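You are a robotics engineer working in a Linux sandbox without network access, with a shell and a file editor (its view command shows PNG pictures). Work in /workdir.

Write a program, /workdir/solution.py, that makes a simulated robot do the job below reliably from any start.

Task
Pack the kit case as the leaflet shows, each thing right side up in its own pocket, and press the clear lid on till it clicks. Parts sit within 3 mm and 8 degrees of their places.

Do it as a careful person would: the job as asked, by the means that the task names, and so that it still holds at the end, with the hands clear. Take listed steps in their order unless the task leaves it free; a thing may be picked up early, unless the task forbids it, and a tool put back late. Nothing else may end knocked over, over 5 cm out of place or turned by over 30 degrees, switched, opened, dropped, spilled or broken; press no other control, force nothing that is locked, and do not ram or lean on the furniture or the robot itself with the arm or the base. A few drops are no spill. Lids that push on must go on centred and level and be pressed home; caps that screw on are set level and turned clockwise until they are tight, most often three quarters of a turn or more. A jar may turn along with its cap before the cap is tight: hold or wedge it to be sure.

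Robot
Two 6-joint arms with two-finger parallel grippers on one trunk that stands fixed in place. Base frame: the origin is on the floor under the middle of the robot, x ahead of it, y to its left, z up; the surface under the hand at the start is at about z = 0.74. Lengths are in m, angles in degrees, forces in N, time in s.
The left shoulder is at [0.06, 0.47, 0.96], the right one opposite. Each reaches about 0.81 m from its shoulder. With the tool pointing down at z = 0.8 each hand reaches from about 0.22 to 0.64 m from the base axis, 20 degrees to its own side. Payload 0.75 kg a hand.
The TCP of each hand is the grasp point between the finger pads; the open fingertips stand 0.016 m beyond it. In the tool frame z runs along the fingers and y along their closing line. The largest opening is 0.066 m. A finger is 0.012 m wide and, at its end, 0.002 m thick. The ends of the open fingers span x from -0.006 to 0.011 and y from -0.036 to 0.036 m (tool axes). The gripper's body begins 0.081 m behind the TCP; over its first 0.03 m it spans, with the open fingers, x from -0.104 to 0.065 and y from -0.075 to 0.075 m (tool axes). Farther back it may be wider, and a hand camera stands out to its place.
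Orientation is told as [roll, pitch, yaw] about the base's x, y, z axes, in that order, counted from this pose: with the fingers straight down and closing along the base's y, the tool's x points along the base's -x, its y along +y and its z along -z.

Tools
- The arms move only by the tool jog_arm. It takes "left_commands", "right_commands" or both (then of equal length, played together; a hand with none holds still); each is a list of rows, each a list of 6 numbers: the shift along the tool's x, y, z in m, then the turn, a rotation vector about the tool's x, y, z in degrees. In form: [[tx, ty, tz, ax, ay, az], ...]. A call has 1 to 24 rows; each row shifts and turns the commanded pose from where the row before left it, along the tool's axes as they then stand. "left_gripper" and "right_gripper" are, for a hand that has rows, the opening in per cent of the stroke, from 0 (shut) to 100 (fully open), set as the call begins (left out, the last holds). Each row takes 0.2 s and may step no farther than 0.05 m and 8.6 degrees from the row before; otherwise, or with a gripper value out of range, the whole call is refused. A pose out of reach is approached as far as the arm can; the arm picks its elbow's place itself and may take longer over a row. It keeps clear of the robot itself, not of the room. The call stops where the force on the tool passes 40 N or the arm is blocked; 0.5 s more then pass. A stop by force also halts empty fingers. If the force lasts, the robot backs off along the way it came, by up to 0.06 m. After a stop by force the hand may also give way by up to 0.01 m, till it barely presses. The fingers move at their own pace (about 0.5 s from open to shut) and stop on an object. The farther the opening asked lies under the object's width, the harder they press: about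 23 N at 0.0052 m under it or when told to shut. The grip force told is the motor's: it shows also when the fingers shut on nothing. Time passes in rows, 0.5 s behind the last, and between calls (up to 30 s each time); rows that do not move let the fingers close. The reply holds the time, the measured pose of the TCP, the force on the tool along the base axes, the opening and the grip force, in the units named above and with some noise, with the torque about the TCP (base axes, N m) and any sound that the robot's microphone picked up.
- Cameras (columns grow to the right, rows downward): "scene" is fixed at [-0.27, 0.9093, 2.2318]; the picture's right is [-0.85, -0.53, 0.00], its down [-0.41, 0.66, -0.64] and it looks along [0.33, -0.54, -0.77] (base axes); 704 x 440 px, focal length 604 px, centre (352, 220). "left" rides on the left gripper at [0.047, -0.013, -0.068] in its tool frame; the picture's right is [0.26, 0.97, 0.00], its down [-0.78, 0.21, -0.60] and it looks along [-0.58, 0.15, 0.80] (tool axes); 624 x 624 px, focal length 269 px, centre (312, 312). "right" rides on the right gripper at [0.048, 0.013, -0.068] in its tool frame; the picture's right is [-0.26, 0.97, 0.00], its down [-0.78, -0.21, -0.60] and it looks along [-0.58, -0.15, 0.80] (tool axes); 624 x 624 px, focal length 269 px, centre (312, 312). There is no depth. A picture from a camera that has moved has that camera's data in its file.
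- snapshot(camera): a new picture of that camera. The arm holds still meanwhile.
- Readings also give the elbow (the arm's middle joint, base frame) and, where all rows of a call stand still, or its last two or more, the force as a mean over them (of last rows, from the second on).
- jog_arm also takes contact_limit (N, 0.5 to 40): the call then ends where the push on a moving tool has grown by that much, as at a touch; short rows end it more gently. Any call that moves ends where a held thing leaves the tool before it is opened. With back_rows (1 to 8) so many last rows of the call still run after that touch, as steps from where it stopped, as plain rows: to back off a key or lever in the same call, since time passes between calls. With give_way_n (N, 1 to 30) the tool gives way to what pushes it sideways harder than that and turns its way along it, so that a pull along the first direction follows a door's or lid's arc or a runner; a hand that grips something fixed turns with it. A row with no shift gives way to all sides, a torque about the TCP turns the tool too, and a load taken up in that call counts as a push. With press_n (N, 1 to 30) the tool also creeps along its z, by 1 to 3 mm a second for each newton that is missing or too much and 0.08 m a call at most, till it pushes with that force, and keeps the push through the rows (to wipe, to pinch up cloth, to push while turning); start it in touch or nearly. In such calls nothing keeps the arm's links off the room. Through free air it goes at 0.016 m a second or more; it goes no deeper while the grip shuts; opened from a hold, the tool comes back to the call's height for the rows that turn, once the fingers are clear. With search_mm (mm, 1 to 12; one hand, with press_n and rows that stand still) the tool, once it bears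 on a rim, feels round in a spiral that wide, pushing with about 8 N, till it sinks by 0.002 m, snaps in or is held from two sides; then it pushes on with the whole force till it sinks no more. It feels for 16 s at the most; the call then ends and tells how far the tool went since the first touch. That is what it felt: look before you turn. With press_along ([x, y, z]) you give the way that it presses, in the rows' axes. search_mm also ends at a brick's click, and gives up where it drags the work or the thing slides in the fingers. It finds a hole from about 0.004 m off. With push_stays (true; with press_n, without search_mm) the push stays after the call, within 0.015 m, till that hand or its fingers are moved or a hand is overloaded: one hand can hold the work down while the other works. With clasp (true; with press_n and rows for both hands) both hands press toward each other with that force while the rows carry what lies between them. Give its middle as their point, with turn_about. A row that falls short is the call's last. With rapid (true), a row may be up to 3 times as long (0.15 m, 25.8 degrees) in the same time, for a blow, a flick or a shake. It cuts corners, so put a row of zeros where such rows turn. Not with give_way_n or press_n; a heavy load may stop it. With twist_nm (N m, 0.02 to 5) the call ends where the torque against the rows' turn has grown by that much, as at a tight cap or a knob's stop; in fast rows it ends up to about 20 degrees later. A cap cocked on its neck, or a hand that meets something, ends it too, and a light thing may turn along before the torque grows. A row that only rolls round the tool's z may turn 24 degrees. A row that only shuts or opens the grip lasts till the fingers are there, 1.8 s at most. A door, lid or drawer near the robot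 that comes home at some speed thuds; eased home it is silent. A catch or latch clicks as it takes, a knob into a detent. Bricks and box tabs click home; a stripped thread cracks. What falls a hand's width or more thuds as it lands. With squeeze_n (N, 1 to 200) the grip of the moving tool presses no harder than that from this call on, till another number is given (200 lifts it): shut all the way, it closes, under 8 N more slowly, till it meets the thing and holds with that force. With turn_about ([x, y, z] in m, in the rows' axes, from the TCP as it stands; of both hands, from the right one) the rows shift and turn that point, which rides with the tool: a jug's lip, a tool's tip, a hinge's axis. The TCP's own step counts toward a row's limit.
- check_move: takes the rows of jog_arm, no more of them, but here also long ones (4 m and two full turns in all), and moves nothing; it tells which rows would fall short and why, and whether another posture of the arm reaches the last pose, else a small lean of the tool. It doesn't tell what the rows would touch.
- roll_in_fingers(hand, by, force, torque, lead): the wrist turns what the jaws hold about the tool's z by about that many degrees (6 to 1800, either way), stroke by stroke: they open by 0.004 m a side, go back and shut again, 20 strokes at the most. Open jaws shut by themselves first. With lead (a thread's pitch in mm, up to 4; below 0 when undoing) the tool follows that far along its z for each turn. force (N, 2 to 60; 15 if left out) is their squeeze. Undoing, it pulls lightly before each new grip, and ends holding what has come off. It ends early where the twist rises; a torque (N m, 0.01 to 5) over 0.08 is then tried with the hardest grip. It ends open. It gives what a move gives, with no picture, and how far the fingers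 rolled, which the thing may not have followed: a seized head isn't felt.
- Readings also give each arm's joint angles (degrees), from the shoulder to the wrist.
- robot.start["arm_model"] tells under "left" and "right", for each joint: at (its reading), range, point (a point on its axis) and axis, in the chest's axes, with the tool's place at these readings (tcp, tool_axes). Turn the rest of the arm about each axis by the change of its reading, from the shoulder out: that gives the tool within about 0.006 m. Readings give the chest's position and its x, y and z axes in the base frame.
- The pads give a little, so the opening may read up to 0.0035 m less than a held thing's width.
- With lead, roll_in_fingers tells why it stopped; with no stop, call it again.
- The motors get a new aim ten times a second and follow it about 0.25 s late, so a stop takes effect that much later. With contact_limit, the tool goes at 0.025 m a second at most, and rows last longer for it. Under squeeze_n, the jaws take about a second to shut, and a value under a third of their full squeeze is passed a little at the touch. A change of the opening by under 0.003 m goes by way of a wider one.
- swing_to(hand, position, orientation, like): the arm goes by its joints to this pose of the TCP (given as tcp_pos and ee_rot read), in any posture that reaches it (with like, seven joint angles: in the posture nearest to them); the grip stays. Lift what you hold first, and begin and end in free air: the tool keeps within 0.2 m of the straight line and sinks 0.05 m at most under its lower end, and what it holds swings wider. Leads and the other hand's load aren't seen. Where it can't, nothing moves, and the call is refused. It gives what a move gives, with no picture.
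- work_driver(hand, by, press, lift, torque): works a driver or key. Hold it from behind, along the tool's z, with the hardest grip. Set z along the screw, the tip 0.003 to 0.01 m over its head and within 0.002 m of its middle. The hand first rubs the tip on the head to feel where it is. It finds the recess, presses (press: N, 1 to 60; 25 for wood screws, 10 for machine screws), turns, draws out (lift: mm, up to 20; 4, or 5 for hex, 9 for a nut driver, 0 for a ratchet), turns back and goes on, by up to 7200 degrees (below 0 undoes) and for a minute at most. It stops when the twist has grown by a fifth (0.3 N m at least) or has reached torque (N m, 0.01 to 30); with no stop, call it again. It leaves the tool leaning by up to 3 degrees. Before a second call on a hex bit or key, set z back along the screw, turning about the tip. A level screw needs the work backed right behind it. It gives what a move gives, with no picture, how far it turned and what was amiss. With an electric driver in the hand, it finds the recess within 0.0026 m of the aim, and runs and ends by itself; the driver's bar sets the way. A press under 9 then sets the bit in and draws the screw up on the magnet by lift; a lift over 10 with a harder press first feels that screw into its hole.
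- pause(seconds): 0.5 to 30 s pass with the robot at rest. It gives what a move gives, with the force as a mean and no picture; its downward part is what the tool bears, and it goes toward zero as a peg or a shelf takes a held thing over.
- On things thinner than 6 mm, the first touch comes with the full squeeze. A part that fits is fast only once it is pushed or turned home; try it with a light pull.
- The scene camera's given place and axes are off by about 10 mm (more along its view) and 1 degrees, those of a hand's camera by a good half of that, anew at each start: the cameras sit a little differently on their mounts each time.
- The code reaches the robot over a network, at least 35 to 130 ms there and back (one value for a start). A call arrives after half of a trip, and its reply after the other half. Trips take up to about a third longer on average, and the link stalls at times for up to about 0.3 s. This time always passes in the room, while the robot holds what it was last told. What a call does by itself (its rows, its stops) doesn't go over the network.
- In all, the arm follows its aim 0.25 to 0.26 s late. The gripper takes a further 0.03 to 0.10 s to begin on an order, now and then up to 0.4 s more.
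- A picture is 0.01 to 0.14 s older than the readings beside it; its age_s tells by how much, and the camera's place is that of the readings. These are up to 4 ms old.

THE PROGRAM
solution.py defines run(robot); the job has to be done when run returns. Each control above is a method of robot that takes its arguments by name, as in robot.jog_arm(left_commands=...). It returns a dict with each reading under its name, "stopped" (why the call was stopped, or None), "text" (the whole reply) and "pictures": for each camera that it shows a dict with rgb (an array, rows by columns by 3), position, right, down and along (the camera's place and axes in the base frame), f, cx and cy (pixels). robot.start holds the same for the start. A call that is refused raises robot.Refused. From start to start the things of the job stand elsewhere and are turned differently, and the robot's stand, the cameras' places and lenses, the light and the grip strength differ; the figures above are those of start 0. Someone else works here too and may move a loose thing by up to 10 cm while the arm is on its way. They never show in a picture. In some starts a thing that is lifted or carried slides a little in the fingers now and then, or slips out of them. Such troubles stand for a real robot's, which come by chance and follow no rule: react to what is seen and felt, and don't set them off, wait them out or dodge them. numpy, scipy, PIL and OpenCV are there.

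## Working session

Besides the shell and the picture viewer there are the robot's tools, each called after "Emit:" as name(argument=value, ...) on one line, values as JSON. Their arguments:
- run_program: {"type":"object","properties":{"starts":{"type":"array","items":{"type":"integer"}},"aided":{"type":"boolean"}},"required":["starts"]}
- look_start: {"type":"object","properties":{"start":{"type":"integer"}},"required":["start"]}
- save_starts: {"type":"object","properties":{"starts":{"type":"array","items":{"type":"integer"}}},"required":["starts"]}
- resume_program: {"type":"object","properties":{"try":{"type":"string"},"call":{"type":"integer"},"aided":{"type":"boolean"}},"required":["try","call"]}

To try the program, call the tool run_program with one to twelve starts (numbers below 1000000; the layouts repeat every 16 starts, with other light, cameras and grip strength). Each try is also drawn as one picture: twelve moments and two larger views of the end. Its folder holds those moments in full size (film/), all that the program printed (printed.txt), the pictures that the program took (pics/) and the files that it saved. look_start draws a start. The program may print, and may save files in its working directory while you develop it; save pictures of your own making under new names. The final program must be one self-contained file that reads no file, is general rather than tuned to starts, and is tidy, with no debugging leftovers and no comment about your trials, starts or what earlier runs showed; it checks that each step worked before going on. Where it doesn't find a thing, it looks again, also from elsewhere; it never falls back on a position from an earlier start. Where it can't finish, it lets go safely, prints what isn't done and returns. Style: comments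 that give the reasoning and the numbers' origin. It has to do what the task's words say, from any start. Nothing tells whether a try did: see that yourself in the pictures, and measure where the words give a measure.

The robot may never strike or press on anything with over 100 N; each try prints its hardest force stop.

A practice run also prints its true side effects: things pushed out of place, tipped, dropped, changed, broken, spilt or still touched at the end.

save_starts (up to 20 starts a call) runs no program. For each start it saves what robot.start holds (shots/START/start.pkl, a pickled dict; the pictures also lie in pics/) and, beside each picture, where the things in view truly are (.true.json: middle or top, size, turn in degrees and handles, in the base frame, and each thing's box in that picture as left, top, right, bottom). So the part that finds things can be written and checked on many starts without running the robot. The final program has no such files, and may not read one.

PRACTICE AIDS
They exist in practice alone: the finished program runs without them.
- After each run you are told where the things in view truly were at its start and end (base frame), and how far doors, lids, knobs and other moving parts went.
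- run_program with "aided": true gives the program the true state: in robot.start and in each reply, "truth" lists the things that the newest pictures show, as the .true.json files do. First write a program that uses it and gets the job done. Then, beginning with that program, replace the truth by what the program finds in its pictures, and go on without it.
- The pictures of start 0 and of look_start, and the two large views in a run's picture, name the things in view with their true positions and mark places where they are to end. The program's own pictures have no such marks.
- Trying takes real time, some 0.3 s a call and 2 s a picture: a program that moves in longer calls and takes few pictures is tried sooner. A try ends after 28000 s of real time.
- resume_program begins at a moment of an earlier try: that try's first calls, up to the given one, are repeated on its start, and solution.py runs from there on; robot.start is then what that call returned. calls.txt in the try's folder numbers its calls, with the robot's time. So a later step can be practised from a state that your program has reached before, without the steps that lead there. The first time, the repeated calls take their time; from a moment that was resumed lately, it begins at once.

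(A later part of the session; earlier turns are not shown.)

```bash
cd /workdir && sed -n 740,1130p solution.py
```

```text
def sharp_edges(kind):
    """The part's edges as if they had no bevel, with the normals of the two faces that meet there."""
    up, radius, height = np.array([0, 0, 1.0]), kind.length / 2 - 0.1 * MM, kind.height
    rims = [circle(radius, z, 48) if kind.round else rectangle(kind.length, kind.width, z, 2 * MM) for z in (height, 0)]
    edges = [(rim, np.tile(way * up, (len(rim), 1)), np.cross(rim[:, 3:6], up)) for rim, way in zip(rims, (1, -1))]
    for corner in [] if kind.round else corners(kind.length, kind.width, 0):
        normals = np.diag(np.sign(corner))
        edges.append((segment(corner, corner + height * up, 6), np.tile(normals[0], (6, 1)), np.tile(normals[1], (6, 1))))
    return [np.vstack(column) for column in zip(*edges)]


def part_outline(kind, eye):
    """The edges of a part that show from eye."""
    radius, height = kind.length / 2, kind.height
    if kind is LID:
        return lid_outline(eye)
    if kind is BALL:
        sight = eye - [0, 0, radius]
        share = radius / np.linalg.norm(sight)
        rim = circle(radius * np.sqrt(1 - share ** 2), radius * share, 48)
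        axes = Rotation.align_vectors([sight], [[0, 0, 1]])[0].as_matrix()
        return np.c_[rim[:, :3] @ axes.T + [0, 0, radius], rim[:, 3:6] @ axes.T, rim[:, 6]]

    def facing(edge, normals):
        rays = eye - edge[:, :3]
        return (rays * normals).sum(1) / np.linalg.norm(rays, axis=1)

    edge, one, other = sharp_edges(kind)
    a, b = facing(edge, one), facing(edge, other)
    # Against the background, a bevel shows the border that it has with the face seen more edge on.
    rim = edge - np.pad(np.where((np.abs(a) > np.abs(b))[:, None], one, other) * kind.bevel, ((0, 0), (0, 4)))
    outline = [rim[a * b < 0]]
    if kind is HANDLE:  # well rounded and of one colour: it shows no other edges
        return outline[0]
    if not kind.cap:  # between two faces that both show, if the narrower is clear of the rim beside it
        crease = edge - np.pad((other if kind.round else (one + other) / 2) * kind.bevel, ((0, 0), (0, 4)))
        outline.append(crease[np.minimum(a, b) * height > 2 * MM][::1 if kind.round else 2])
    else:
        seam = circle(radius - 0.1 * MM, height - kind.cap, 48)
        outline.append(seam[facing(seam, np.cross(seam[:, 3:6], [0, 0, 1])) * (kind.cap - kind.bevel) > 0.8 * MM])
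    if len(kind.mark) and eye[2] > height:
        outline.append(circle(*kind.mark, height, 32) if kind.round else rectangle(*kind.mark, height, 2 * MM))
    away = np.hypot(eye[0], eye[1])
    if kind.round and away > radius + 0.15 * abs(eye[2]):
        for angle in np.arctan2(eye[1], eye[0]) + np.array([-1, 1]) * np.arccos(radius / away):
            at = (radius - 0.1 * MM) * np.array([np.cos(angle), np.sin(angle)])
            outline.append(segment([*at, 0], [*at, height], 10))
    return np.vstack(outline)


def fit_part(kind, views, masks, guess, doubt, reaches, sunk=0.0):
    """sunk is how much of the part's foot a pocket hides."""
    def shown(eye):
        outline = part_outline(kind, eye)
        return outline[outline[:, 2] > sunk - 0.1 * MM]

    return Fit(views, masks, shown, guess, doubt, reaches)


def best_fit(kind, views, masks, guess, doubt, shifts, sunk=0.0):
    """Of the fits begun at several shifts from the guess, the closest that does not stray far beyond the doubt."""
    def merit(fit):
        return fit.closeness - 0.02 * ((difference(guess, fit.place) / np.maximum(doubt, MM)) ** 2).sum()

    return max((fit_part(kind, views, masks, guess @ pose(shift), doubt, (7, 5, 3, 2, 2), sunk) for shift in shifts), key=merit)


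def top_signs(kind, views, masks, place, shade=1.0):
    """How well the signs of a kind's top show at a place, each from 0 to 1; None if it is out of view.

    They are the top's paint, that paint beyond its rim, and any spot or lettering. shade is the
    least share of the light that the top is taken to get.
    """
    top = kind.height * (0.5 if kind is BALL else 1)
    eyes = [(inverse(place @ pose([0, 0, top])) @ view.camera)[:3, 3] for view in views]
    facing = [(view, mask) for view, mask, eye in zip(views, masks, eyes) if eye[2] > 0.2 * np.linalg.norm(eye)]
    if kind.round:
        face, beyond = circle(kind.length * 0.36, top, 24), circle(kind.length / 2 + 5 * MM, top, 24)
    else:
        face, beyond = (rectangle(kind.length + grow, kind.width + grow, top, 3 * MM) for grow in (-4 * MM, 8 * MM))
    tests = [(face, dimmed(kind.top, shade)), (beyond, kind.top)]
    if kind.spot:
        tests.append((circle(kind.spot[1] * MM * 0.7, top, 12), dimmed(kind.spot[0], shade)))
    shares = []
    for points, colours in tests:
        seen = [value for view, mask in facing for value in view.pick(view.painted(colours), carry(place, points[:, :3]), mask)]
        if len(seen) < 0.3 * len(points):
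            return None
        shares.append(np.mean(seen))
    if kind in BOXES:  # The white lettering varies the top's weakest colour by 0.2 or more; other faces by 0.03.
        strip = carry(place, grid(np.arange(-24, 25), np.arange(-6, 7, 1.5), top / MM))
        strips = [view.pick(view.rgb, strip, mask) for view, mask in facing]
        rough = [seen.min(1).std() / seen.max(1).mean() for seen in strips if len(seen) > 100]
        shares.append(np.clip(np.median(rough or 1) / 0.1 - 0.4, 0, 1))
    return shares


def likeness(kind, views, masks, place):
    """About 1 where the kind's top face shows at that place, near 0 where not."""
    face, beyond, *mark = top_signs(kind, views, masks, place) or (0, 0)
    return (face - beyond) * (0.2 + 0.8 * np.prod(mark))


# ---------------------------------------------------------------- searching the table
# Maps of the table: columns run along x and rows along y.

MAP_CORNER, MAP_CELL, MAP_SIZE = np.array([0.0, -0.84]), 2 * MM, (520, 800)
ON_TABLE = np.array([6 * MM, 6 * MM, 1.5 * MM, 0, 0, 0.15])  # doubt for a thing known to stand level


def to_cells(points):
    return (np.asarray(points)[..., :2] - MAP_CORNER) / MAP_CELL


def from_cells(column, row):
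    return MAP_CORNER + np.array([column, row]) * MAP_CELL


def disc(radius):
    reach = int(radius / MAP_CELL) + 1
    return (np.hypot(*(np.indices((2 * reach + 1,) * 2) - reach)) * MAP_CELL <= radius).astype(np.uint8)


def fill(chart, points, value):
    """Sets the convex hull of world points to that value in a map."""
    cv2.fillConvexPoly(chart, cv2.convexHull((to_cells(points) * 16).astype(np.int32)), value, shift=4)


def mosaic(views, masks, images, height):
    """The mean of the views' images on a level plane, and how well each cell is seen.

    A view counts up to 55 degrees off the vertical, and the more the steeper it looks.
    """
    total, weight = np.zeros(MAP_SIZE[::-1], np.float32), np.zeros(MAP_SIZE[::-1], np.float32)
    for view, mask, image in zip(views, masks, images):
        rows, columns = np.indices(mask.shape, np.float32)
        rays = np.dstack([(columns - view.centre[0]) / view.focal, (rows - view.centre[1]) / view.focal, rows * 0 + 1])
        steep = -(rays @ view.camera[2, :3]) / np.linalg.norm(rays, axis=2)
        trust = (np.maximum(steep - 0.57, 0) * mask).astype(np.float32)
        flat = view.from_above(np.dstack([trust * image.astype(np.float32), trust]), MAP_CORNER, MAP_SIZE, MAP_CELL, height)
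        total, weight = total + flat[..., 0], weight + flat[..., 1]
    return total / (weight + 1e-4), weight


def steep_views(views, masks, point):
    """Those views, and their masks, that look down on a point within 52 degrees of the vertical."""
    near = [k for k, view in enumerate(views)
            if np.linalg.norm(view.camera[:2, 3] - point[:2]) < 1.3 * (view.camera[2, 3] - point[2])]
    return [views[k] for k in near], [masks[k] for k in near]


def match(chart, pattern, yaws, size):
    """How well a pattern, a function of x and y, suits a map at each cell, and at which yaw it does."""
    best, best_yaw = np.full(chart.shape, -np.inf, np.float32), np.zeros(chart.shape)
    for yaw in yaws:
        local = turned_cells(yaw, MAP_CELL, size)
        score = cv2.filter2D(chart, -1, pattern(local[..., 0], local[..., 1]).astype(np.float32), borderType=cv2.BORDER_CONSTANT)
        best_yaw[score > best] = yaw
        best = np.maximum(best, score)
    return best, best_yaw


def peaks(scores, count, apart):
    """The rows and columns of the highest cells of a map, no two of them nearer than apart."""
    scores = scores.copy()
    for _ in range(count):
        row, column = np.unravel_index(scores.argmax(), scores.shape)
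        yield row, column
        cv2.circle(scores, (int(column), int(row)), int(apart / MAP_CELL), -1, -1)


def search_parts(kind, views, masks, count, refuted):
    """Up to count places, other than the refuted, where that kind stands upright on the table."""
    def pattern(x, y):
        inner = kind.outside(x, y) < 0
        ring = (kind.outside(x, y) < 7 * MM) & ~inner
        return inner / inner.sum() - ring / ring.sum()

    top = TABLE + kind.height * (0.5 if kind is BALL else 1)
    chart, _ = mosaic(views, masks, [view.painted(kind.top) for view in views], top)
    scores, yaws = match(chart, pattern, np.arange(0, 1 if kind.round else 180, 7.5) * DEG, 2 * int(kind.length / MAP_CELL) + 1)
    found = []
    for row, column in peaks(scores, count + 24, 0.6 * kind.length):
        guess = level_pose(*from_cells(column, row), TABLE, yaws[row, column])
        shown = steep_views(views, masks, np.r_[guess[:2, 3], top])
        if scores[row, column] > 0.15 and shown[0]:
            fit = fit_part(kind, *shown, guess, ON_TABLE * [1, 1, 1, 1, 1, not kind.round], (5, 3, 2, 2))
            score = likeness(kind, *shown, fit.place) * fit.share
            taken = [(other, kind.width * 0.8) for _, other in found] + [(other, 8 * MM) for other in refuted]
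            if score > 0.25 and all(np.linalg.norm((fit.place - other)[:2, 3]) > apart for other, apart in taken):
                found.append((score, levelled(fit.place, TABLE)))
    return [place for _, place in sorted(found, key=lambda entry: -entry[0])[:count]]


# ---------------------------------------------------------------- the lid and the leaflet
# The lid is a clear box as large as the tray, with a dark band round its foot and a dark handle.
# Its frame is in the middle of the foot, x along the long side.

LID_WALL, LID_HEIGHT = 3.2 * MM, 47.6 * MM
BAND_LOW, BAND_HIGH = 1.6 * MM, 5.4 * MM
HANDLE = Kind("handle", 69.4, 15.5, 22.5, paint(value=(0, 0.7)), bevel=1.2)
LID = Kind("lid", 70, 17, 70, DARK)  # as the fingers know it: by its handle
# The leaflet is a sheet that leans back from the robot; its frame is in the middle of its foot.
LEAFLET_WIDTH, LEAFLET_SLOPE, LEAFLET_LEAN = 0.41, 0.30, 29 * DEG
PAPER = paint(saturation=(0, 0.17), value=(0.8, 9))


def lid_outline(eye):
    """The two edges that bound the dark band on each side as seen from eye, and the handle's rim."""
    top = pose([0, 0, LID_HEIGHT])
    foot, edges = corners(*TRAY, 0), [moved(top, part_outline(HANDLE, eye - top[:3, 3]))]
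    for a, b in zip(foot, np.roll(foot, -1, 0)):
        length = np.linalg.norm(b - a)
        outward = np.cross(b - a, [0, 0, 1]) / length
        heights = (BAND_LOW, BAND_HIGH) if outward @ (eye - a) > 0 else (BAND_HIGH, BAND_LOW)
        for inset, z, sign in zip((0, LID_WALL), heights, (1, -1)):
            shift = np.array([0, 0, z]) - outward * inset
            edges.append(segment(a + shift, b + shift, int(length / (6 * MM)), sign))
    return np.vstack(edges)


def best_match(chart, pattern, yaws, size):
    """The score, 1 at best, and the place on the table where a pattern suits a map best."""
    scores, yaws = match(chart, lambda x, y: pattern(x, y) / np.abs(pattern(x, y)).sum(), yaws, size)
    row, column = next(peaks(scores, 1, 0))
    return scores[row, column], level_pose(*from_cells(column, row), TABLE, yaws[row, column])


def search_lid(views, masks):
    """The lid standing on the table, found by its band, a thin dark rectangle; else None."""
    grey, weight = mosaic(views, masks, [view.rgb.mean(2) / view.arm.mat_colour.mean() for view in views],
                          TABLE + (BAND_LOW + BAND_HIGH) / 2)
    grey[weight < 0.01] = 1
    valleys = np.minimum(cv2.morphologyEx(grey, cv2.MORPH_BLACKHAT, disc(7 * MM)), 0.15)
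    _, guess = best_match(
        cv2.GaussianBlur(valleys, (0, 0), 1),
        lambda x, y: np.abs(np.maximum(np.abs(x) - TRAY[0] / 2, np.abs(y) - TRAY[1] / 2) + LID_WALL / 2) < 2 * MM,
        np.arange(0, 180, 2.5) * DEG, 165)
    fit = Fit(views, masks, lid_outline, guess, ON_TABLE, (5, 3, 2, 2))
    return fit if fit.hits > 100 and fit.share > 0.4 else None


def search_leaflet(views, masks):
    """The leaflet's foot: a long strip of paper with the mat before it and beyond its ends."""
    paper, _ = mosaic(views, masks, [view.painted(PAPER) - view.painted(MAT) for view in views], TABLE + 8 * MM)

    def pattern(x, y):
        strip, across = (x > 0) & (x < 0.012), np.abs(y) - LEAFLET_WIDTH / 2
        return (strip & (across < 0)) * 1.0 - ((x < -0.006) & (x > -0.018) & (across < 0)) - (strip & (across > 0) & (across < 0.03))

    score, place = best_match(paper, pattern, np.arange(-40, 41, 2) * DEG, 241)
    return place if score > 0.3 else None


def leaflet_points(leaflet):
    back, top = LEAFLET_SLOPE * np.sin(LEAFLET_LEAN), LEAFLET_SLOPE * np.cos(LEAFLET_LEAN)
    return carry(leaflet, [(x, side * LEAFLET_WIDTH / 2, z) for x, z in ((0, 0), (back, top), (back, 0)) for side in (-1, 1)])


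# ---------------------------------------------------------------- parts that have fallen
# One that slips out of the fingers may come to lie on any face, on the table or on the case.

def stances(kind):
    """The turns that put a part on each of its faces; the first leaves it upright."""
    turns = [(0, 0, 0), (0, 90, 0), (0, 180, 0), (90, 0, 0)][:1 if kind in (BALL, LID, HANDLE) else 3 if kind.round else 4]
    return turn(np.array(turns) * DEG)


def round_middle(kind, middle, rotation):
    """A part's pose, given where its middle is."""
    return pose(middle, rotation) @ pose([0, 0, -kind.height / 2])


def middle_of(kind, place):
    return (place @ pose([0, 0, kind.height / 2]))[:3, 3]


def leads(kind, views, traces, likely, count):
    """The points on which the views' traces of a part agree best, weighted by a map of where it is likely."""
    heights = TABLE + np.arange(0.01, 0.07, 0.008)  # a part may lie on the lid
    masks, blobs = [view.open for view in views], []
    for height in heights:
        chart, _ = mosaic(views, masks, traces, height)
        near, far = (cv2.GaussianBlur(chart, (0, 0), size / MAP_CELL) for size in (kind.sizes.min() / 3, kind.sizes.max() / 1.5))
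        blobs.append((near - far) * likely)
    best, level = np.max(blobs, 0), np.argmax(blobs, 0)
    return [np.r_[from_cells(column, row), heights[level[row, column]]]
            for row, column in peaks(best, count, 0.04) if best[row, column] > 0.03]


def edge_charts(view):
    """For each of 8 directions, one under the other: 1 on edges that face that way, fading over 3.5 pixels."""
    light = cv2.GaussianBlur(np.log(view.rgb / 25 + 1) * 100, (0, 0), 1).astype(np.uint8)
    edges = cv2.Canny(light, 12, 24, L2gradient=True) * view.open > 0
    rise = cv2.Sobel(light, cv2.CV_32F, 1, 0) + 1j * cv2.Sobel(light, cv2.CV_32F, 0, 1)
    doubled = np.angle((rise ** 2).sum(2))  # an edge faces both ways
    apart = [cv2.distanceTransform((~edges | (np.cos(doubled - k * np.pi / 4) < 0.7)).astype(np.uint8), cv2.DIST_L2, 3)
             for k in range(8)]
    return np.exp(-(np.vstack(apart) / 3.5) ** 2)


def attitudes(kind):
    """Turns of a part, close enough together for an edge fit to find the true one but for which end is up."""
    if kind.round:
        return [about_z(yaw) @ about_y(lean) for lean in np.arange(0, 1 if kind is BALL else 91, 22.5) * DEG
                for yaw in np.linspace(0, 2 * np.pi, 1 + int(28 * np.sin(lean)), endpoint=False)]
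    return [about_z(yaw * DEG) @ stance for stance in stances(kind) if stance[2, 2] > -0.5 for yaw in range(0, 180, 10)]


def cover(kind, views, traces, places):
    """For each pose, 1 where the traces fill as much of a part as even one of mixed colours does."""
    inside = carry(places, 0.7 * body_points(kind)[::3 if kind.round else 1] + [0, 0, 0.15 * kind.height])
    return np.minimum(np.mean([sample(trace, view.project(inside)).mean(1) for view, trace in zip(views, traces)], 0) / 0.25, 1)


def rough_poses(kind, views, traces, lead, across, up):
    """Tries each attitude so far (mm) about a point; returns poses whose outlines lie on edges, the best first."""
    charts, found = [edge_charts(view) for view in views], []
    shifts = grid(*[np.arange(-across, across, 2.5)] * 2, np.arange(-up, up + 1, 4))
    for attitude in attitudes(kind):
        place, scores = round_middle(kind, lead, attitude), 0
        for view, chart in zip(views, charts):
            outline = moved(place, part_outline(kind, (inverse(place) @ view.camera)[:3, 3])[::3])
            along = view.project(outline[:, :3] + MM * outline[:, 3:6]) - view.project(outline[:, :3])
            facing = np.round(np.arctan2(along[:, 0], -along[:, 1]) * 8 / np.pi) % 8
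            pixels = view.project(outline[:, :3] + shifts[:, None]).clip(0, len(view.open) - 1)
            scores += sample(chart, pixels + np.outer(facing, [0, len(view.open)])).mean(1)
        scores *= cover(kind, views, traces, pose(shifts) @ place)
        found.append((scores.max(), pose(shifts[scores.argmax()]) @ place))
    return [place for _, place in sorted(found, key=lambda entry: -entry[0])]


def search_fallen(kind, views, traces, lead):
    """The pose of a part that lies anyhow about a point, from close views of it; else None.

    Edges give its place and attitude, but hardly which end is up: the top's paint tells that.
    """
    masks = [view.open for view in views]
    doubt = np.r_[[8 * MM] * 3, [12 * DEG * (kind is not BALL)] * 2, 12 * DEG * (not kind.round)]

    def merit(fit):
        return fit.closeness * cover(kind, views, traces, fit.place[None])[0]

    def merit_with_top(fit):
        signs = top_signs(kind, views, masks, fit.place, shade=0.3)  # so dim is a face that looks sideways
        return merit(fit) * (0.85 if signs is None else 0.7 + 0.3 * min(signs[::2][-1] / 0.7, 1))

    fits = [fit_part(kind, views, masks, place, doubt, reaches)
            for place in rough_poses(kind, views, traces, lead, kind.sizes.max() / 2 / MM, 12)[:10] for reaches in (FINE, COARSE)]
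    rolls = turn(np.outer([0] if kind is BALL else range(0, 360, 180 if kind.round else 90), [DEG, 0, 0]))
    fits = [fit_part(kind, views, masks, round_middle(kind, middle_of(kind, fit.place), fit.place[:3, :3] @ roll), doubt, FINE)
            for fit in sorted(fits, key=merit)[-4:] for roll in rolls]
    best = max(fits, key=merit_with_top)
    return best.place if merit_with_top(best) > 0.45 else None  # a part scores 0.5 or more, clutter 0.35 at most


def search_fallen_lid(views, lead):
    """The pose of the lid whose handle is about a point; else None. On the packed parts it lies aslant.

    Its colours are no help, as all that is under it shows through.
    """
    masks, doubt = [view.open for view in views], np.r_[[5 * MM] * 3, [6 * DEG] * 3]
    handles = rough_poses(HANDLE, views, [view.painted(HANDLE.top) for view in views], lead, 60, 24)[:3]
    leans = turn(grid(range(-24, 25, 6), range(-16, 17, 8), 0) / MM * DEG)
    foot = pose([0, 0, -LID_HEIGHT - HANDLE.height / 2])
    fits = [Fit(views, masks, lid_outline, pose(middle_of(HANDLE, place), place[:3, :3] @ lean) @ foot, doubt, (14,) + COARSE)
            for place in handles for lean in leans]
    best = max(fits, key=lambda fit: fit.hits)
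    return best.place if best.hits > 100 and best.share > 0.4 else None


# ---------------------------------------------------------------- what stands where

class Part:
    def __init__(self, kind, place):
        self.kind, self.place = kind, place

    @property
    def points(self):
        return carry(self.place, body_points(self.kind))

    @property
    def upright(self):
        return lean_of(self.place) < 12 * DEG or self.kind is LID  # the lid is only ever taken by its handle

    @property
    def fallen(self):
        return lean_of(self.place) > 3 * DEG or self.place[2, 3] > TABLE + 5 * MM


def rim_bodies(place, sizes, width, low, high):
```

```bash
cd /workdir && sed -n 1130,1600p solution.py
```

```text
def rim_bodies(place, sizes, width, low, high):
    """The four bars that run just inside the outline of a rectangle."""
    line = corners(sizes[0] - width, sizes[1] - width, 0)
    block = grid(*[np.array([-0.5, 0.5]) * width / MM] * 2, (low / MM, high / MM))
    return [carry(place, np.r_[a + block, b + block]) for a, b in zip(line, np.roll(line, 1, 0))]


def lid_bodies(lid, height=LID_HEIGHT):
    """The lid's box up to a height (the band alone hides anything), and its handle."""
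    handle = [corners(LID.length, LID.width, z) for z in (LID_HEIGHT, LID.height)]
    return [carry(lid, np.r_[corners(*TRAY, 0), corners(*TRAY, height)]), carry(lid, np.vstack(handle))]


def dark_lid_bodies(lid):
    return lid_bodies(lid)[1:] + rim_bodies(lid, TRAY, LID_WALL, BAND_LOW, BAND_HIGH)


class Terrain:
    """The height of whatever stands on the table, widened by ever larger margins."""
    MARGINS = np.array([0, 2, 4, 8, 16]) * MM

    def __init__(self, bodies, leaflet, unknown):
        self.heights = np.full(MAP_SIZE[::-1], TABLE, np.float32)
        for points in sorted(bodies, key=lambda points: points[:, 2].max()):
            fill(self.heights, points, float(points[:, 2].max()))
        if leaflet is not None:
            ramp = np.zeros_like(self.heights)
            back = LEAFLET_SLOPE * np.sin(LEAFLET_LEAN)
            for start in np.arange(0, back, MAP_CELL):
                fill(ramp, carry(leaflet, corners(back - start, LEAFLET_WIDTH, 0, ((back + start) / 2, 0))),
                     TABLE + (start + MAP_CELL) / np.tan(LEAFLET_LEAN))
            self.heights = np.maximum(self.heights, ramp)
        self.heights = np.maximum(self.heights, TABLE + unknown)
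        self.maps = [cv2.dilate(self.heights, disc(margin)) for margin in self.MARGINS]

    @staticmethod
    def _over(chart, points):
        cells = np.clip(to_cells(points) + 0.5, 0, np.array(MAP_SIZE) - 1).astype(int)
        return (points[..., 2] - chart[cells[..., 1], cells[..., 0]]).min(-1)

    def headroom(self, points):
        """How far sets of points are above all things, with the widest margin."""
        return self._over(self.maps[-1], points)

    def crowding(self, points):
        """A cost for sets of points that grows as they come near to things, till they touch."""
        costs = (np.inf, 6, 2, 0.6, 0.2)
        return sum(np.where(self._over(chart, points) < 0.5 * MM, cost, 0) for chart, cost in zip(self.maps, costs))


class Scene:
    def __init__(self):
        self.case, self.lid, self.leaflet, self.loose = Case(), None, None, []
        self.refuted = []                              # parts that a close look did not bear out
        self.failed_spots = []                         # where a part could not be set down
        self.lid_lost = False                          # whether the lid is neither held nor found
        self.closed = False                            # whether the lid has clicked home
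        self.bare = np.zeros(MAP_SIZE[::-1], bool)     # where nothing but mat and known things was seen
        self.strange = np.zeros(MAP_SIZE[::-1], bool)  # where something large and unknown was seen
        self.ground = None                             # 1 on the open mat as first seen, fading toward clutter

    def note(self, part):
        if part.kind is LID:
            self.lid, self.lid_lost = part, False
        else:
            self.loose.append(part)

    def note_found(self, part):
        """A part that was missed may sit in a pocket after all."""
        for pocket in self.case.pockets:
            if pocket.kind is part.kind and lean_of(part.place) < 4 * DEG:
                if np.linalg.norm(difference(self.seat(pocket), part.place)[:3]) < 2.5 * MM:
                    pocket.tried = pocket.filled = True
                    return
        self.note(part)

    def forget(self, part):
        if part.kind is LID:
            self.lid = None
        else:
            self.loose.remove(part)

    @property
    def next_kind(self):
        return next((pocket.kind for pocket in self.case.pockets if not pocket.filled), LID)

    def next_pocket(self, kind):
        """Of like pockets the farthest is filled first, so that the hand need not reach over the others."""
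        return max((pocket for pocket in self.case.pockets if pocket.kind is kind),
                   key=lambda pocket: (not pocket.filled, reach_to(self.seat(pocket))))

    def seat(self, pocket):
        """Where the foot of a pocket's part belongs."""
        return self.case.place @ raised(pocket.place, -POCKET_DEPTH)

    def goal(self, kind):
        return raised(self.case.place, TRAY_RIM - FOAM_TOP) if kind is LID else self.seat(self.next_pocket(kind))

    def case_body(self):
        return carry(self.case.place, np.r_[corners(*TRAY, 0), corners(*TRAY, TABLE - FOAM_TOP)])

    def packed_bodies(self, skip=(), full=False):
        return [carry(self.seat(pocket), body_points(pocket.kind)).clip([-9, -9, FOAM_TOP], 9)
                for pocket in self.case.pockets if (pocket.filled or full) and pocket not in skip]

    def bodies(self, skip=(), lid_height=BAND_HIGH):
        """All but the case itself and the parts to skip, as convex sets of points."""
        found = [part.points for part in self.loose if part not in skip] + self.packed_bodies(skip)
        if self.lid is not None:
            box, handle = lid_bodies(self.lid.place, lid_height)
            found += [box, handle] if self.lid not in skip else [box] * (lid_height == LID_HEIGHT and not self.lid.fallen)
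        return found

    def terrain(self, skip=(), full=False):
        """As things stand, or with the case full."""
        bodies = self.bodies(skip, LID_HEIGHT) + [self.case_body()] + self.packed_bodies(full=full)
        # What is neither mat nor known is taken to be as tall as the bench's instruments. A lid that
        # was lost may lie anywhere, as high as on the tallest packed part.
        unknown = np.maximum(self.strange * 0.075, self.lid_lost * (VIAL.height + LID.height + 0.01))
        return Terrain(bodies, self.leaflet, unknown.astype(np.float32))

    def check_pocket(self, pocket, views):
        """Sees whether its part sits in a pocket; one that stands proud of it counts as loose.

        From so far a seated part scores 0.35 or more, mostly 0.6; an empty pocket 0.35 at most, mostly 0.
        So one that a close look has shown seated gets the benefit of the doubt.
        """
        kind, seat = pocket.kind, self.seat(pocket)
        shown = steep_views(views, [view.without(self.packed_bodies([pocket]), 1) for view in views], seat[:3, 3])
        if len(shown[0]) < 2 or top_signs(kind, *shown, seat) is None:
            return
        yaw = DEG * (not kind.round)
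        seated = fit_part(kind, *shown, seat, [MM, MM, MM, DEG, DEG, yaw], (3, 2, 2), POCKET_DEPTH)
        proud = best_fit(kind, *shown, seat, [3 * MM, 3 * MM, 4 * MM, 8 * DEG, 8 * DEG, 2 * yaw], grid(0, 0, (4, 8, 12)), POCKET_DEPTH)
        scores = [fit.share * likeness(kind, *shown, fit.place) for fit in (seated, proud)]
        pocket.filled = scores[0] > (0.25 if pocket.filled else 0.42)
        pocket.content = inverse(self.case.place) @ seated.place
        if difference(seat, proud.place)[2] > 3 * MM and proud.closeness > seated.closeness + 0.1 and scores[1] > max(0.35, scores[0] + 0.15):
            pocket.filled = False
            self.loose.append(Part(kind, proud.place))

    def missing(self, kind):
        """How many of a kind are neither packed nor known to be somewhere."""
        if kind is LID:
            return int(self.lid is None)
        return (sum(pocket.kind is kind and not pocket.filled for pocket in self.case.pockets) + (kind is RING)
                - sum(part.kind is kind for part in self.loose))

    def take_stock(self, views, held=None):
        """Finds the leaflet, the lid and all parts that stand on the table, but for one of the kind held."""
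        self.loose, self.lid = [], None
        masks = [view.without(self.bodies() + [self.case_body()], 2) for view in views]

        def explain(bodies):
            masks[:] = [view.without(bodies, 2, mask) for view, mask in zip(views, masks)]

        if self.leaflet is None:
            self.leaflet = search_leaflet(views, masks)
        if self.leaflet is not None:
            explain([leaflet_points(self.leaflet)])
        lid = held is not LID and search_lid(views, masks)
        if lid:
            self.note(Part(LID, levelled(lid.place, TABLE)))
            explain(lid_bodies(self.lid.place, BAND_HIGH))
        for pocket in self.case.pockets:
            if pocket.tried and (lid or self.next_kind is not LID):  # through the lid all colours are amiss
                self.check_pocket(pocket, views)
        for kind in SEARCH_ORDER:
            if self.missing(kind) > (kind is held):
                refuted = [part.place for part in self.refuted if part.kind is kind]
                places = search_parts(kind, views, masks, self.missing(kind) - (kind is held), refuted)
                parts = [Part(kind, place) for place in places]
                self.loose += parts
                explain([part.points for part in parts])
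        mat, weight = mosaic(views, masks, [view.painted(MAT) for view in views], TABLE)
        known = np.zeros(MAP_SIZE[::-1], np.uint8)
        for points in self.bodies() + [self.case_body()]:
            fill(known, points, 1)
        known = cv2.dilate(known, disc(8 * MM)) > 0
        self.bare = known | ((mat > 0.4) & (weight > 0.01))
        # The floor before the table's edge is no obstacle, and the leaflet's shape is known.
        strange = (~self.bare & (weight > 0.01) & np.maximum.accumulate(self.bare, 1)).astype(np.uint8)
        if self.leaflet is not None:
            fill(strange, leaflet_points(self.leaflet), 0)
        self.strange = cv2.morphologyEx(strange, cv2.MORPH_OPEN, disc(12 * MM)) > 0
        if self.ground is None:
            self.ground = cv2.GaussianBlur(self.bare.astype(np.float32), (0, 0), 10 * MM / MAP_CELL) ** 4

    def traces(self, kind, view):
        """1 where a view shows a paint of that kind which no known thing accounts for, else 0."""
        case = self.case
        known = {DARK: rim_bodies(case.place, TRAY, 4 * MM, TABLE - FOAM_TOP, 0)
                 + [carry(case.place, pocket.outline()[:, :3]) for pocket in case.pockets if not pocket.filled]}
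        for part in self.loose + [Part(pocket.kind, self.seat(pocket)) for pocket in case.pockets if pocket.filled]:
            known.setdefault(part.kind.paints, []).append(part.points)
        if self.lid is not None:
            known[DARK] += dark_lid_bodies(self.lid.place)
        if self.leaflet is not None:
            known[paint()] = [leaflet_points(self.leaflet)]
        image = view.painted(kind.paints)
        for paints, bodies in known.items():
            image *= np.maximum(view.without(bodies, 2), 1 - view.painted(paints))
        return image

    def free_spots(self, terrain, radius):
        """Places on a 3 cm grid with that much bare mat all round them, but for those that have failed."""
        room = cv2.distanceTransform((self.bare & (terrain.heights < TABLE + MM)).astype(np.uint8), cv2.DIST_L2, 5)
        step = int(0.03 / MAP_CELL)
        spots = [from_cells(column, row) for row, column in np.argwhere(room[::step, ::step] * MAP_CELL > radius) * step]
        return [spot for spot in spots if all(np.linalg.norm(spot - other) > 0.05 for other in self.failed_spots)]


# ---------------------------------------------------------------- choosing a grasp
# Far places are reached only with the fingers leaning outward. A part keeps the lean that it was
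# taken with, so one lean has to suit both ends; where none does, it is set down on the way.

PAD = np.array([3, 0, 10]) * MM  # the spot on the pads that is put on the part: 6 mm from the tips
TILTS = np.arange(-30, 56, 5) * DEG
HOVER = 0.05                     # over a grasp: high enough to see under the part that is held
SPARE_AT_PICK, SPARE_AT_RELEASE = 14 * MM, 5 * MM  # opening beyond the part's width
LEAST_DEPTH = 4.5 * MM           # a foot that reads so deep is in its pocket, not on the lip
RELAY_COST = 3


def grip_height(kind):
    """Of PAD over the part's foot: near the top, as the lower half sinks into the pocket."""
    if kind is BALL:
        return kind.height / 2
    return kind.height - (11 * MM if kind is LID else 6 * MM + 0.35 * (kind.height - 22 * MM))


def sink_depth(grasps):
    """How deep a part can go into its pocket while the fingertips stay 1.5 mm over the foam."""
    tips = carry(grasps, np.array([(x, 0, FINGER[0, 0]) for x in FINGER[0, 1:3]]))[..., 2].min(-1)
    return np.minimum(tips - 1.5 * MM, POCKET_DEPTH - MM)


def span(kind, grasp):
    """The size of a part between the fingers."""
    return kind.sizes[np.abs(grasp[:3, 1]).argmax()]


def opening(kind, grasp, spare):
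    return min(span(kind, grasp) + spare, FULL_GAP)


def ways_of(kind):
    """The ways to hold a part, each the tool's pose in its frame, and a cost for each."""
    shifts = [0.0] if kind.length < 0.06 or kind is LID else [0.0, -15 * MM]  # a long one may be taken nearer by
    tilt, shift = (a.ravel() for a in np.meshgrid(TILTS, shifts))
    grasps = pose(np.outer(shift, [1, 0, 0]) + [0, 0, grip_height(kind)], hand_rotation(0 * tilt, tilt)) @ pose(-PAD)
    return grasps, (tilt / (45 * DEG)) ** 2 + (shift != 0) * 1.0


def turns_of(kind, rolls=(0,)):
    """The turns that leave a part as it is, each rolled about the grip, and a cost for each.

    The pads square up a part that they meet rolled, so it ends up in the fingers all the same.
    """
    heading, roll = (a.ravel() * DEG for a in np.meshgrid(np.arange(0, 360, 10 if kind.round else 180), rolls))
    grip = pose([0, 0, grip_height(kind)])
    rolled = grip @ pose(rotation=turn(np.outer(roll, [1, 0, 0]))) @ inverse(grip)
    return pose(rotation=about_z(heading)) @ rolled, np.abs(roll) / DEG * 0.7


def grasp_costs(arm, tools, terrain, gap, slack):
    """How awkward each of the tool poses is; infinite where out of reach or in something's way."""
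    costs = np.full(tools.shape[:-2], np.inf)
    fine = tools[..., 2, 2] < -0.5  # leaning farther, the housing meets the table
    q = arm.joints_for(tools[fine])
    room = np.minimum(leeway(arm.side, q), leeway(arm.side, arm.joints_for(raised(tools[fine], HOVER)))) + slack
    fine[fine], q, room = room > 0, q[room > 0], room[room > 0]
    # A hand that looks outward has its camera on the free side and its wrist far from any end.
    costs[fine] = (terrain.crowding(carry(tools[fine], gripper_points(gap))) + 3 / (1 + room / (2 * DEG)) ** 1.5
                   + 0.2 * q[:, 5] ** 2 + 0.5 * q[:, 3] ** 2 + (35 * DEG / q[:, 2]) ** 4)
    return costs


def best_turns(arms, terrain, kind, places, grasps, spare, slack=0.0, rolls=(0,)):
    """By arm and grasp, the least cost of that grasp at a place, and the turn that has it."""
    turns, turn_costs = turns_of(kind, rolls)
    tools = places @ turns @ grasps[:, None]
    costs = turn_costs + np.array([grasp_costs(arm, tools, terrain, opening(kind, grasps[0], spare), slack) for arm in arms])
    return costs.min(2), turns[costs.argmin(2)]


def picks(arms, terrain, part, grasps):
    rolls = (0,) if part.kind.round else (0, -8, 8, -16, 16)
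    return best_turns(arms, terrain, part.kind, part.place, grasps, SPARE_AT_PICK, rolls=rolls)


def soon_hemmed_in(arms, scene, part):
    """Whether a part can be taken now, but hardly once the packed parts stand in the hand's way."""
    if reach_to(part.place) < 0.66:
        return False  # so near, the hand is free to stand upright
    now, later = (picks(arms, scene.terrain([part], full), part, ways_of(part.kind)[0])[0].min() for full in (False, True))
    return later > now + 2 * RELAY_COST


class Move:
    """An arm takes a part at place @ take @ grasp and lets it go at goal @ leave @ grasp.

    spot is the goal where that is only a stop on the way; spare is how wide the fingers come down.
    """

    def __init__(self, cost, arm, grasp, take, leave, spot, spare=SPARE_AT_PICK):
        self.cost, self.arm, self.grasp = cost, arm, grasp
        self.take, self.leave, self.spot, self.spare = take, leave, spot, spare


def all_ways(kind):
    """Grasps on a part from all round, a set for each size that the fingers span; a box also by its ends."""
    around = about_y(np.arange(0, 360, 10) * DEG)
    around = np.r_[around, about_z(np.pi) @ around]
    across = [(kind.width, (0, 0, 0)), (kind.height, (90, 0, 0))] + [(kind.length, (0, 0, 90))] * (not kind.round)
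    # The spot near the top is for a part that is stuck in a pocket.
    spots = np.r_[grid((0, -24, 24) if kind in BOXES else 0, 0, kind.height / 2 / MM), [(0, 0, kind.height - 6 * MM)]][:, None]
    # 3 mm short of the middle, the fingertips clear the table even beside the thinnest part.
    return [(pose(spots, turn(np.multiply(way, DEG)) @ around) @ pose(-PAD - [0, 0, 3 * MM])).reshape(-1, 4, 4)
            for size, way in across if size + SPARE_AT_PICK <= FULL_GAP]


def can_be_taken(arms, scene, part, without):
    """Whether some hand could take a part if the others named were away."""
    terrain = scene.terrain([part] + without)
    return any(np.isfinite(best_turns(arms, terrain, part.kind, part.place, way, SPARE_AT_PICK)[0].min())
               for way in ([ways_of(part.kind)[0]] if part.upright else all_ways(part.kind)))


def plan_righting(arms, scene, part):
    """The first of the moves that stand a fallen or hemmed-in part up in the open; else None.

    The hand leans from -40 to 55 degrees, so a move can turn a part by a quarter about the line
    that the fingers close on. Worth is what it still takes from a place to get the part upright.
    """
    kind, terrain, held = part.kind, scene.terrain([part]), isinstance(part, Hold)
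    ways = ([inverse(part.grip)[None]] if held else []) + all_ways(kind)
    grasps = np.concatenate(ways)
    spots = scene.free_spots(terrain, (np.hypot(*TRAY) if kind is LID else kind.sizes.max()) / 2 + 25 * MM)
    spots = [spot for spot in spots if 0.25 < reach_to(pose([*spot, TABLE])) < 0.55]
    places = np.array([round_middle(kind, [*spot, TABLE + np.abs(stance[2]) @ kind.sizes / 2], about_z(yaw * DEG) @ stance)
                       for spot in spots[::len(spots) // 14 + 1] for stance in stances(kind) for yaw in range(0, 360, 45)])
    if not len(places):
        return None
    costs = np.array([[np.concatenate([grasp_costs(arm, place @ way, terrain, opening(kind, way[0], SPARE_AT_PICK), 0)
                                       for way in ways]) for arm in arms] for place in places])
    costs += (grasps[:, :3, 2] @ places[:, 2, :3].T + 1).T[:, None]  # the less lean, the better
    costs += np.linalg.norm(carry(grasps, [PAD])[:, 0] - [0, 0, kind.height / 2], axis=1) / (12 * MM)  # and the more central
    worth = np.where(places[:, 2, 2] > 0.5, 0, np.inf)
    for _ in range(3):
        onward = (costs + worth[:, None, None]).min(0)
        worth = np.minimum(worth, (costs + onward).min((1, 2)) + 3 * RELAY_COST)
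    ends = costs + worth[:, None, None]
    for spare in (SPARE_AT_PICK, SPARE_AT_PICK / 2):
        if held:
            start, turns = np.full(ends.shape[1:], np.inf), np.tile(np.eye(4), ends.shape[1:] + (1, 1))
            start[arms.index(part.arm), 0] = 0
        else:
            start, turns = (np.concatenate(column, 1) for column in
                            zip(*(best_turns(arms, terrain, kind, part.place, way, spare) for way in ways)))
        total = start + ends
        end, k, way = np.unravel_index(total.argmin(), total.shape)
        if np.isfinite(total.min()):
            return Move(total.min(), arms[k], grasps[way], turns[k, way], np.eye(4), places[end], spare)
    return None


def plan_move(arms, scene, part, direct=True):
    """The best next move of a part, to its goal (if direct) or to a spot between; else None.

    The part stands somewhere, or is a Hold, whose arm and grasp are given.
    """
    if not part.upright:
        return plan_righting(arms, scene, part)
    kind, terrain, held = part.kind, scene.terrain([part]), isinstance(part, Hold)
    grasps, way_costs = ways_of(kind)
    if held:
        grasps, way_costs = np.r_[grasps, [inverse(part.grip)]], np.r_[way_costs, 0]

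    def best(start, end, spot=None):
        total = start[0] + end[0] + way_costs
        k, way = np.unravel_index(total.argmin(), total.shape)
        return Move(total[k, way], arms[k], grasps[way], start[1][k, way], end[1][k, way], spot)

    short = (POCKET_DEPTH - sink_depth(grasps)) * (kind is not LID)
    costs, turns = best_turns(arms, terrain, kind, raised(scene.goal(kind), short)[:, None], grasps, SPARE_AT_RELEASE, held * DEG)
    costs[:, short > POCKET_DEPTH - LEAST_DEPTH] = np.inf
    # Setting a part in is the delicate end: the more the hand leans, the worse it sees and pushes.
    end = 1.3 * costs + (np.arccos(-grasps[:, 2, 2].clip(-1, 1)) / (22 * DEG)) ** 2, turns
    if held:
        start = np.full(costs.shape, np.inf), turns
        start[0][arms.index(part.arm), -1] = 0
    else:
        start = picks(arms, terrain, part, grasps)
    move = best(start, end)
    move.cost += 0 if direct else np.inf
    least = (start[0] + way_costs).min() + (end[0] + way_costs).min() + RELAY_COST
    if move.cost > least + 1:
        # A part that is to wait there must leave its neighbours room to be taken.
        radius = (np.hypot(*TRAY) if kind is LID else kind.length) / 2 + (15 if kind is scene.next_kind else 40) * MM
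        spots = sorted(scene.free_spots(terrain, radius),
                       key=lambda spot: max(np.linalg.norm(spot - SHOULDER[side][:2]) for side in SIDES))
        for spot in spots[:12] + spots[12:200:4]:
            for yaw in [0] if kind.round else np.arange(0, 180, 30) * DEG:
                place = level_pose(*spot, TABLE, yaw)
                between = best_turns(arms, terrain, kind, place, grasps, SPARE_AT_PICK)
                first = best(start, between, place)
                first.cost += best(between, end).cost + RELAY_COST
                if first.cost < move.cost:
                    move = first
            if move.cost < least + 2:
                break
    if np.isfinite(move.cost):
        return move
    return None if kind is LID else plan_righting(arms, scene, part)


# ---------------------------------------------------------------- the way through the air

def sweep(arm, start, end, speed=0.035):
    """Joint angles that change evenly from start to end, about speed metres and 7 degrees a row."""
    apart = np.linalg.norm(forward(arm.side, end)[:3, 3] - forward(arm.side, start)[:3, 3])
    count = int(max(np.abs(end - start).max() / (7 * DEG), apart / speed)) + 1
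    return [start + (end - start) * k / count for k in range(1, count + 1)]


def route(arm, goal, terrain, points):
    """The lowest way to a tool pose that keeps points (tool axes) 15 mm above all things.

    Straight up, across, and straight down; where the leaflet juts into the sweep, or the height
    is out of reach, the arm draws in toward its shoulder on the way. If it can, it also stays
    above the tallest part, as one may have been moved into the way unseen.
    """
    def lifted(tool, level):
        tools = raised(tool, np.linspace(0, max(0, level - tool[2, 3]), 8))
        return tools[np.cumprod(leeway(arm.side, arm.joints_for(tools[1:])) > -2 * DEG).sum()]

    start, options = arm.tool, []
    for extra in np.arange(0, 0.3, 0.01):
        level = min(start[2, 3], goal[2, 3]) + extra
        ends = [lifted(end, level) for end in (start, goal)]
        first, last = (arm.joints_for(end) for end in ends)
        for draw_in in (0, 0.05, 0.12):
            stops = [first, last]
            for share in (0.15, 0.85) if draw_in else ():
                middle = arm.true_pose(first + (last - first) * share)
                inward = (SHOULDER[arm.side] - middle[:3, 3]) * [1, 1, 0]
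                middle = raised(pose(inward / np.linalg.norm(inward) * draw_in) @ middle, max(0, level - middle[2, 3]))
                stops.insert(-1, arm.joints_for(middle))
            checked = np.array([first] + [q for a, b in zip(stops, stops[1:]) for q in sweep(arm, a, b, 0.015)])
            room = leeway(arm.side, checked)
            if room.min() >= min(-3 * DEG, room[0]):
                swept = carry(arm.true_pose(checked), points)
                lack = max(15 * MM - terrain.headroom(swept).min(), 0)
                low = max(TABLE + VIAL.height + 10 * MM - swept[..., 2].min(), 0)
                options.append((round(lack + 0.1 * low, 4), extra + draw_in, lack, ends, stops))
        if any(option[0] == 0 for option in options):
            break
    _, _, lack, ends, stops = min(options, key=lambda option: option[:2], default=(0, 0, np.inf, 0, 0))
    if lack > 15 * MM:
        raise Trouble(f"the {arm.side} arm has no clear way")
    up = arm.straight(ends[0]) if ends[0][2, 3] > start[2, 3] + MM else []
    down = arm.straight(goal, start=ends[1]) if ends[1][2, 3] > goal[2, 3] + MM else []
    return up + [q for a, b in zip(stops, stops[1:]) for q in sweep(arm, a, b)] + down


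# ---------------------------------------------------------------- getting to know the scene

# Tool places (x, y, heading, tilt; degrees) for the left arm, mirrored for the right one. From
# SURVEY_HEIGHT their views overlap and cover all of the table that the arms reach.
SURVEY = ((0.58, 0.10, -55, 20), (0.56, 0.28, -65, -15), (0.58, 0.40, -55, -20), (0.54, 0.53, -10, -25),
```

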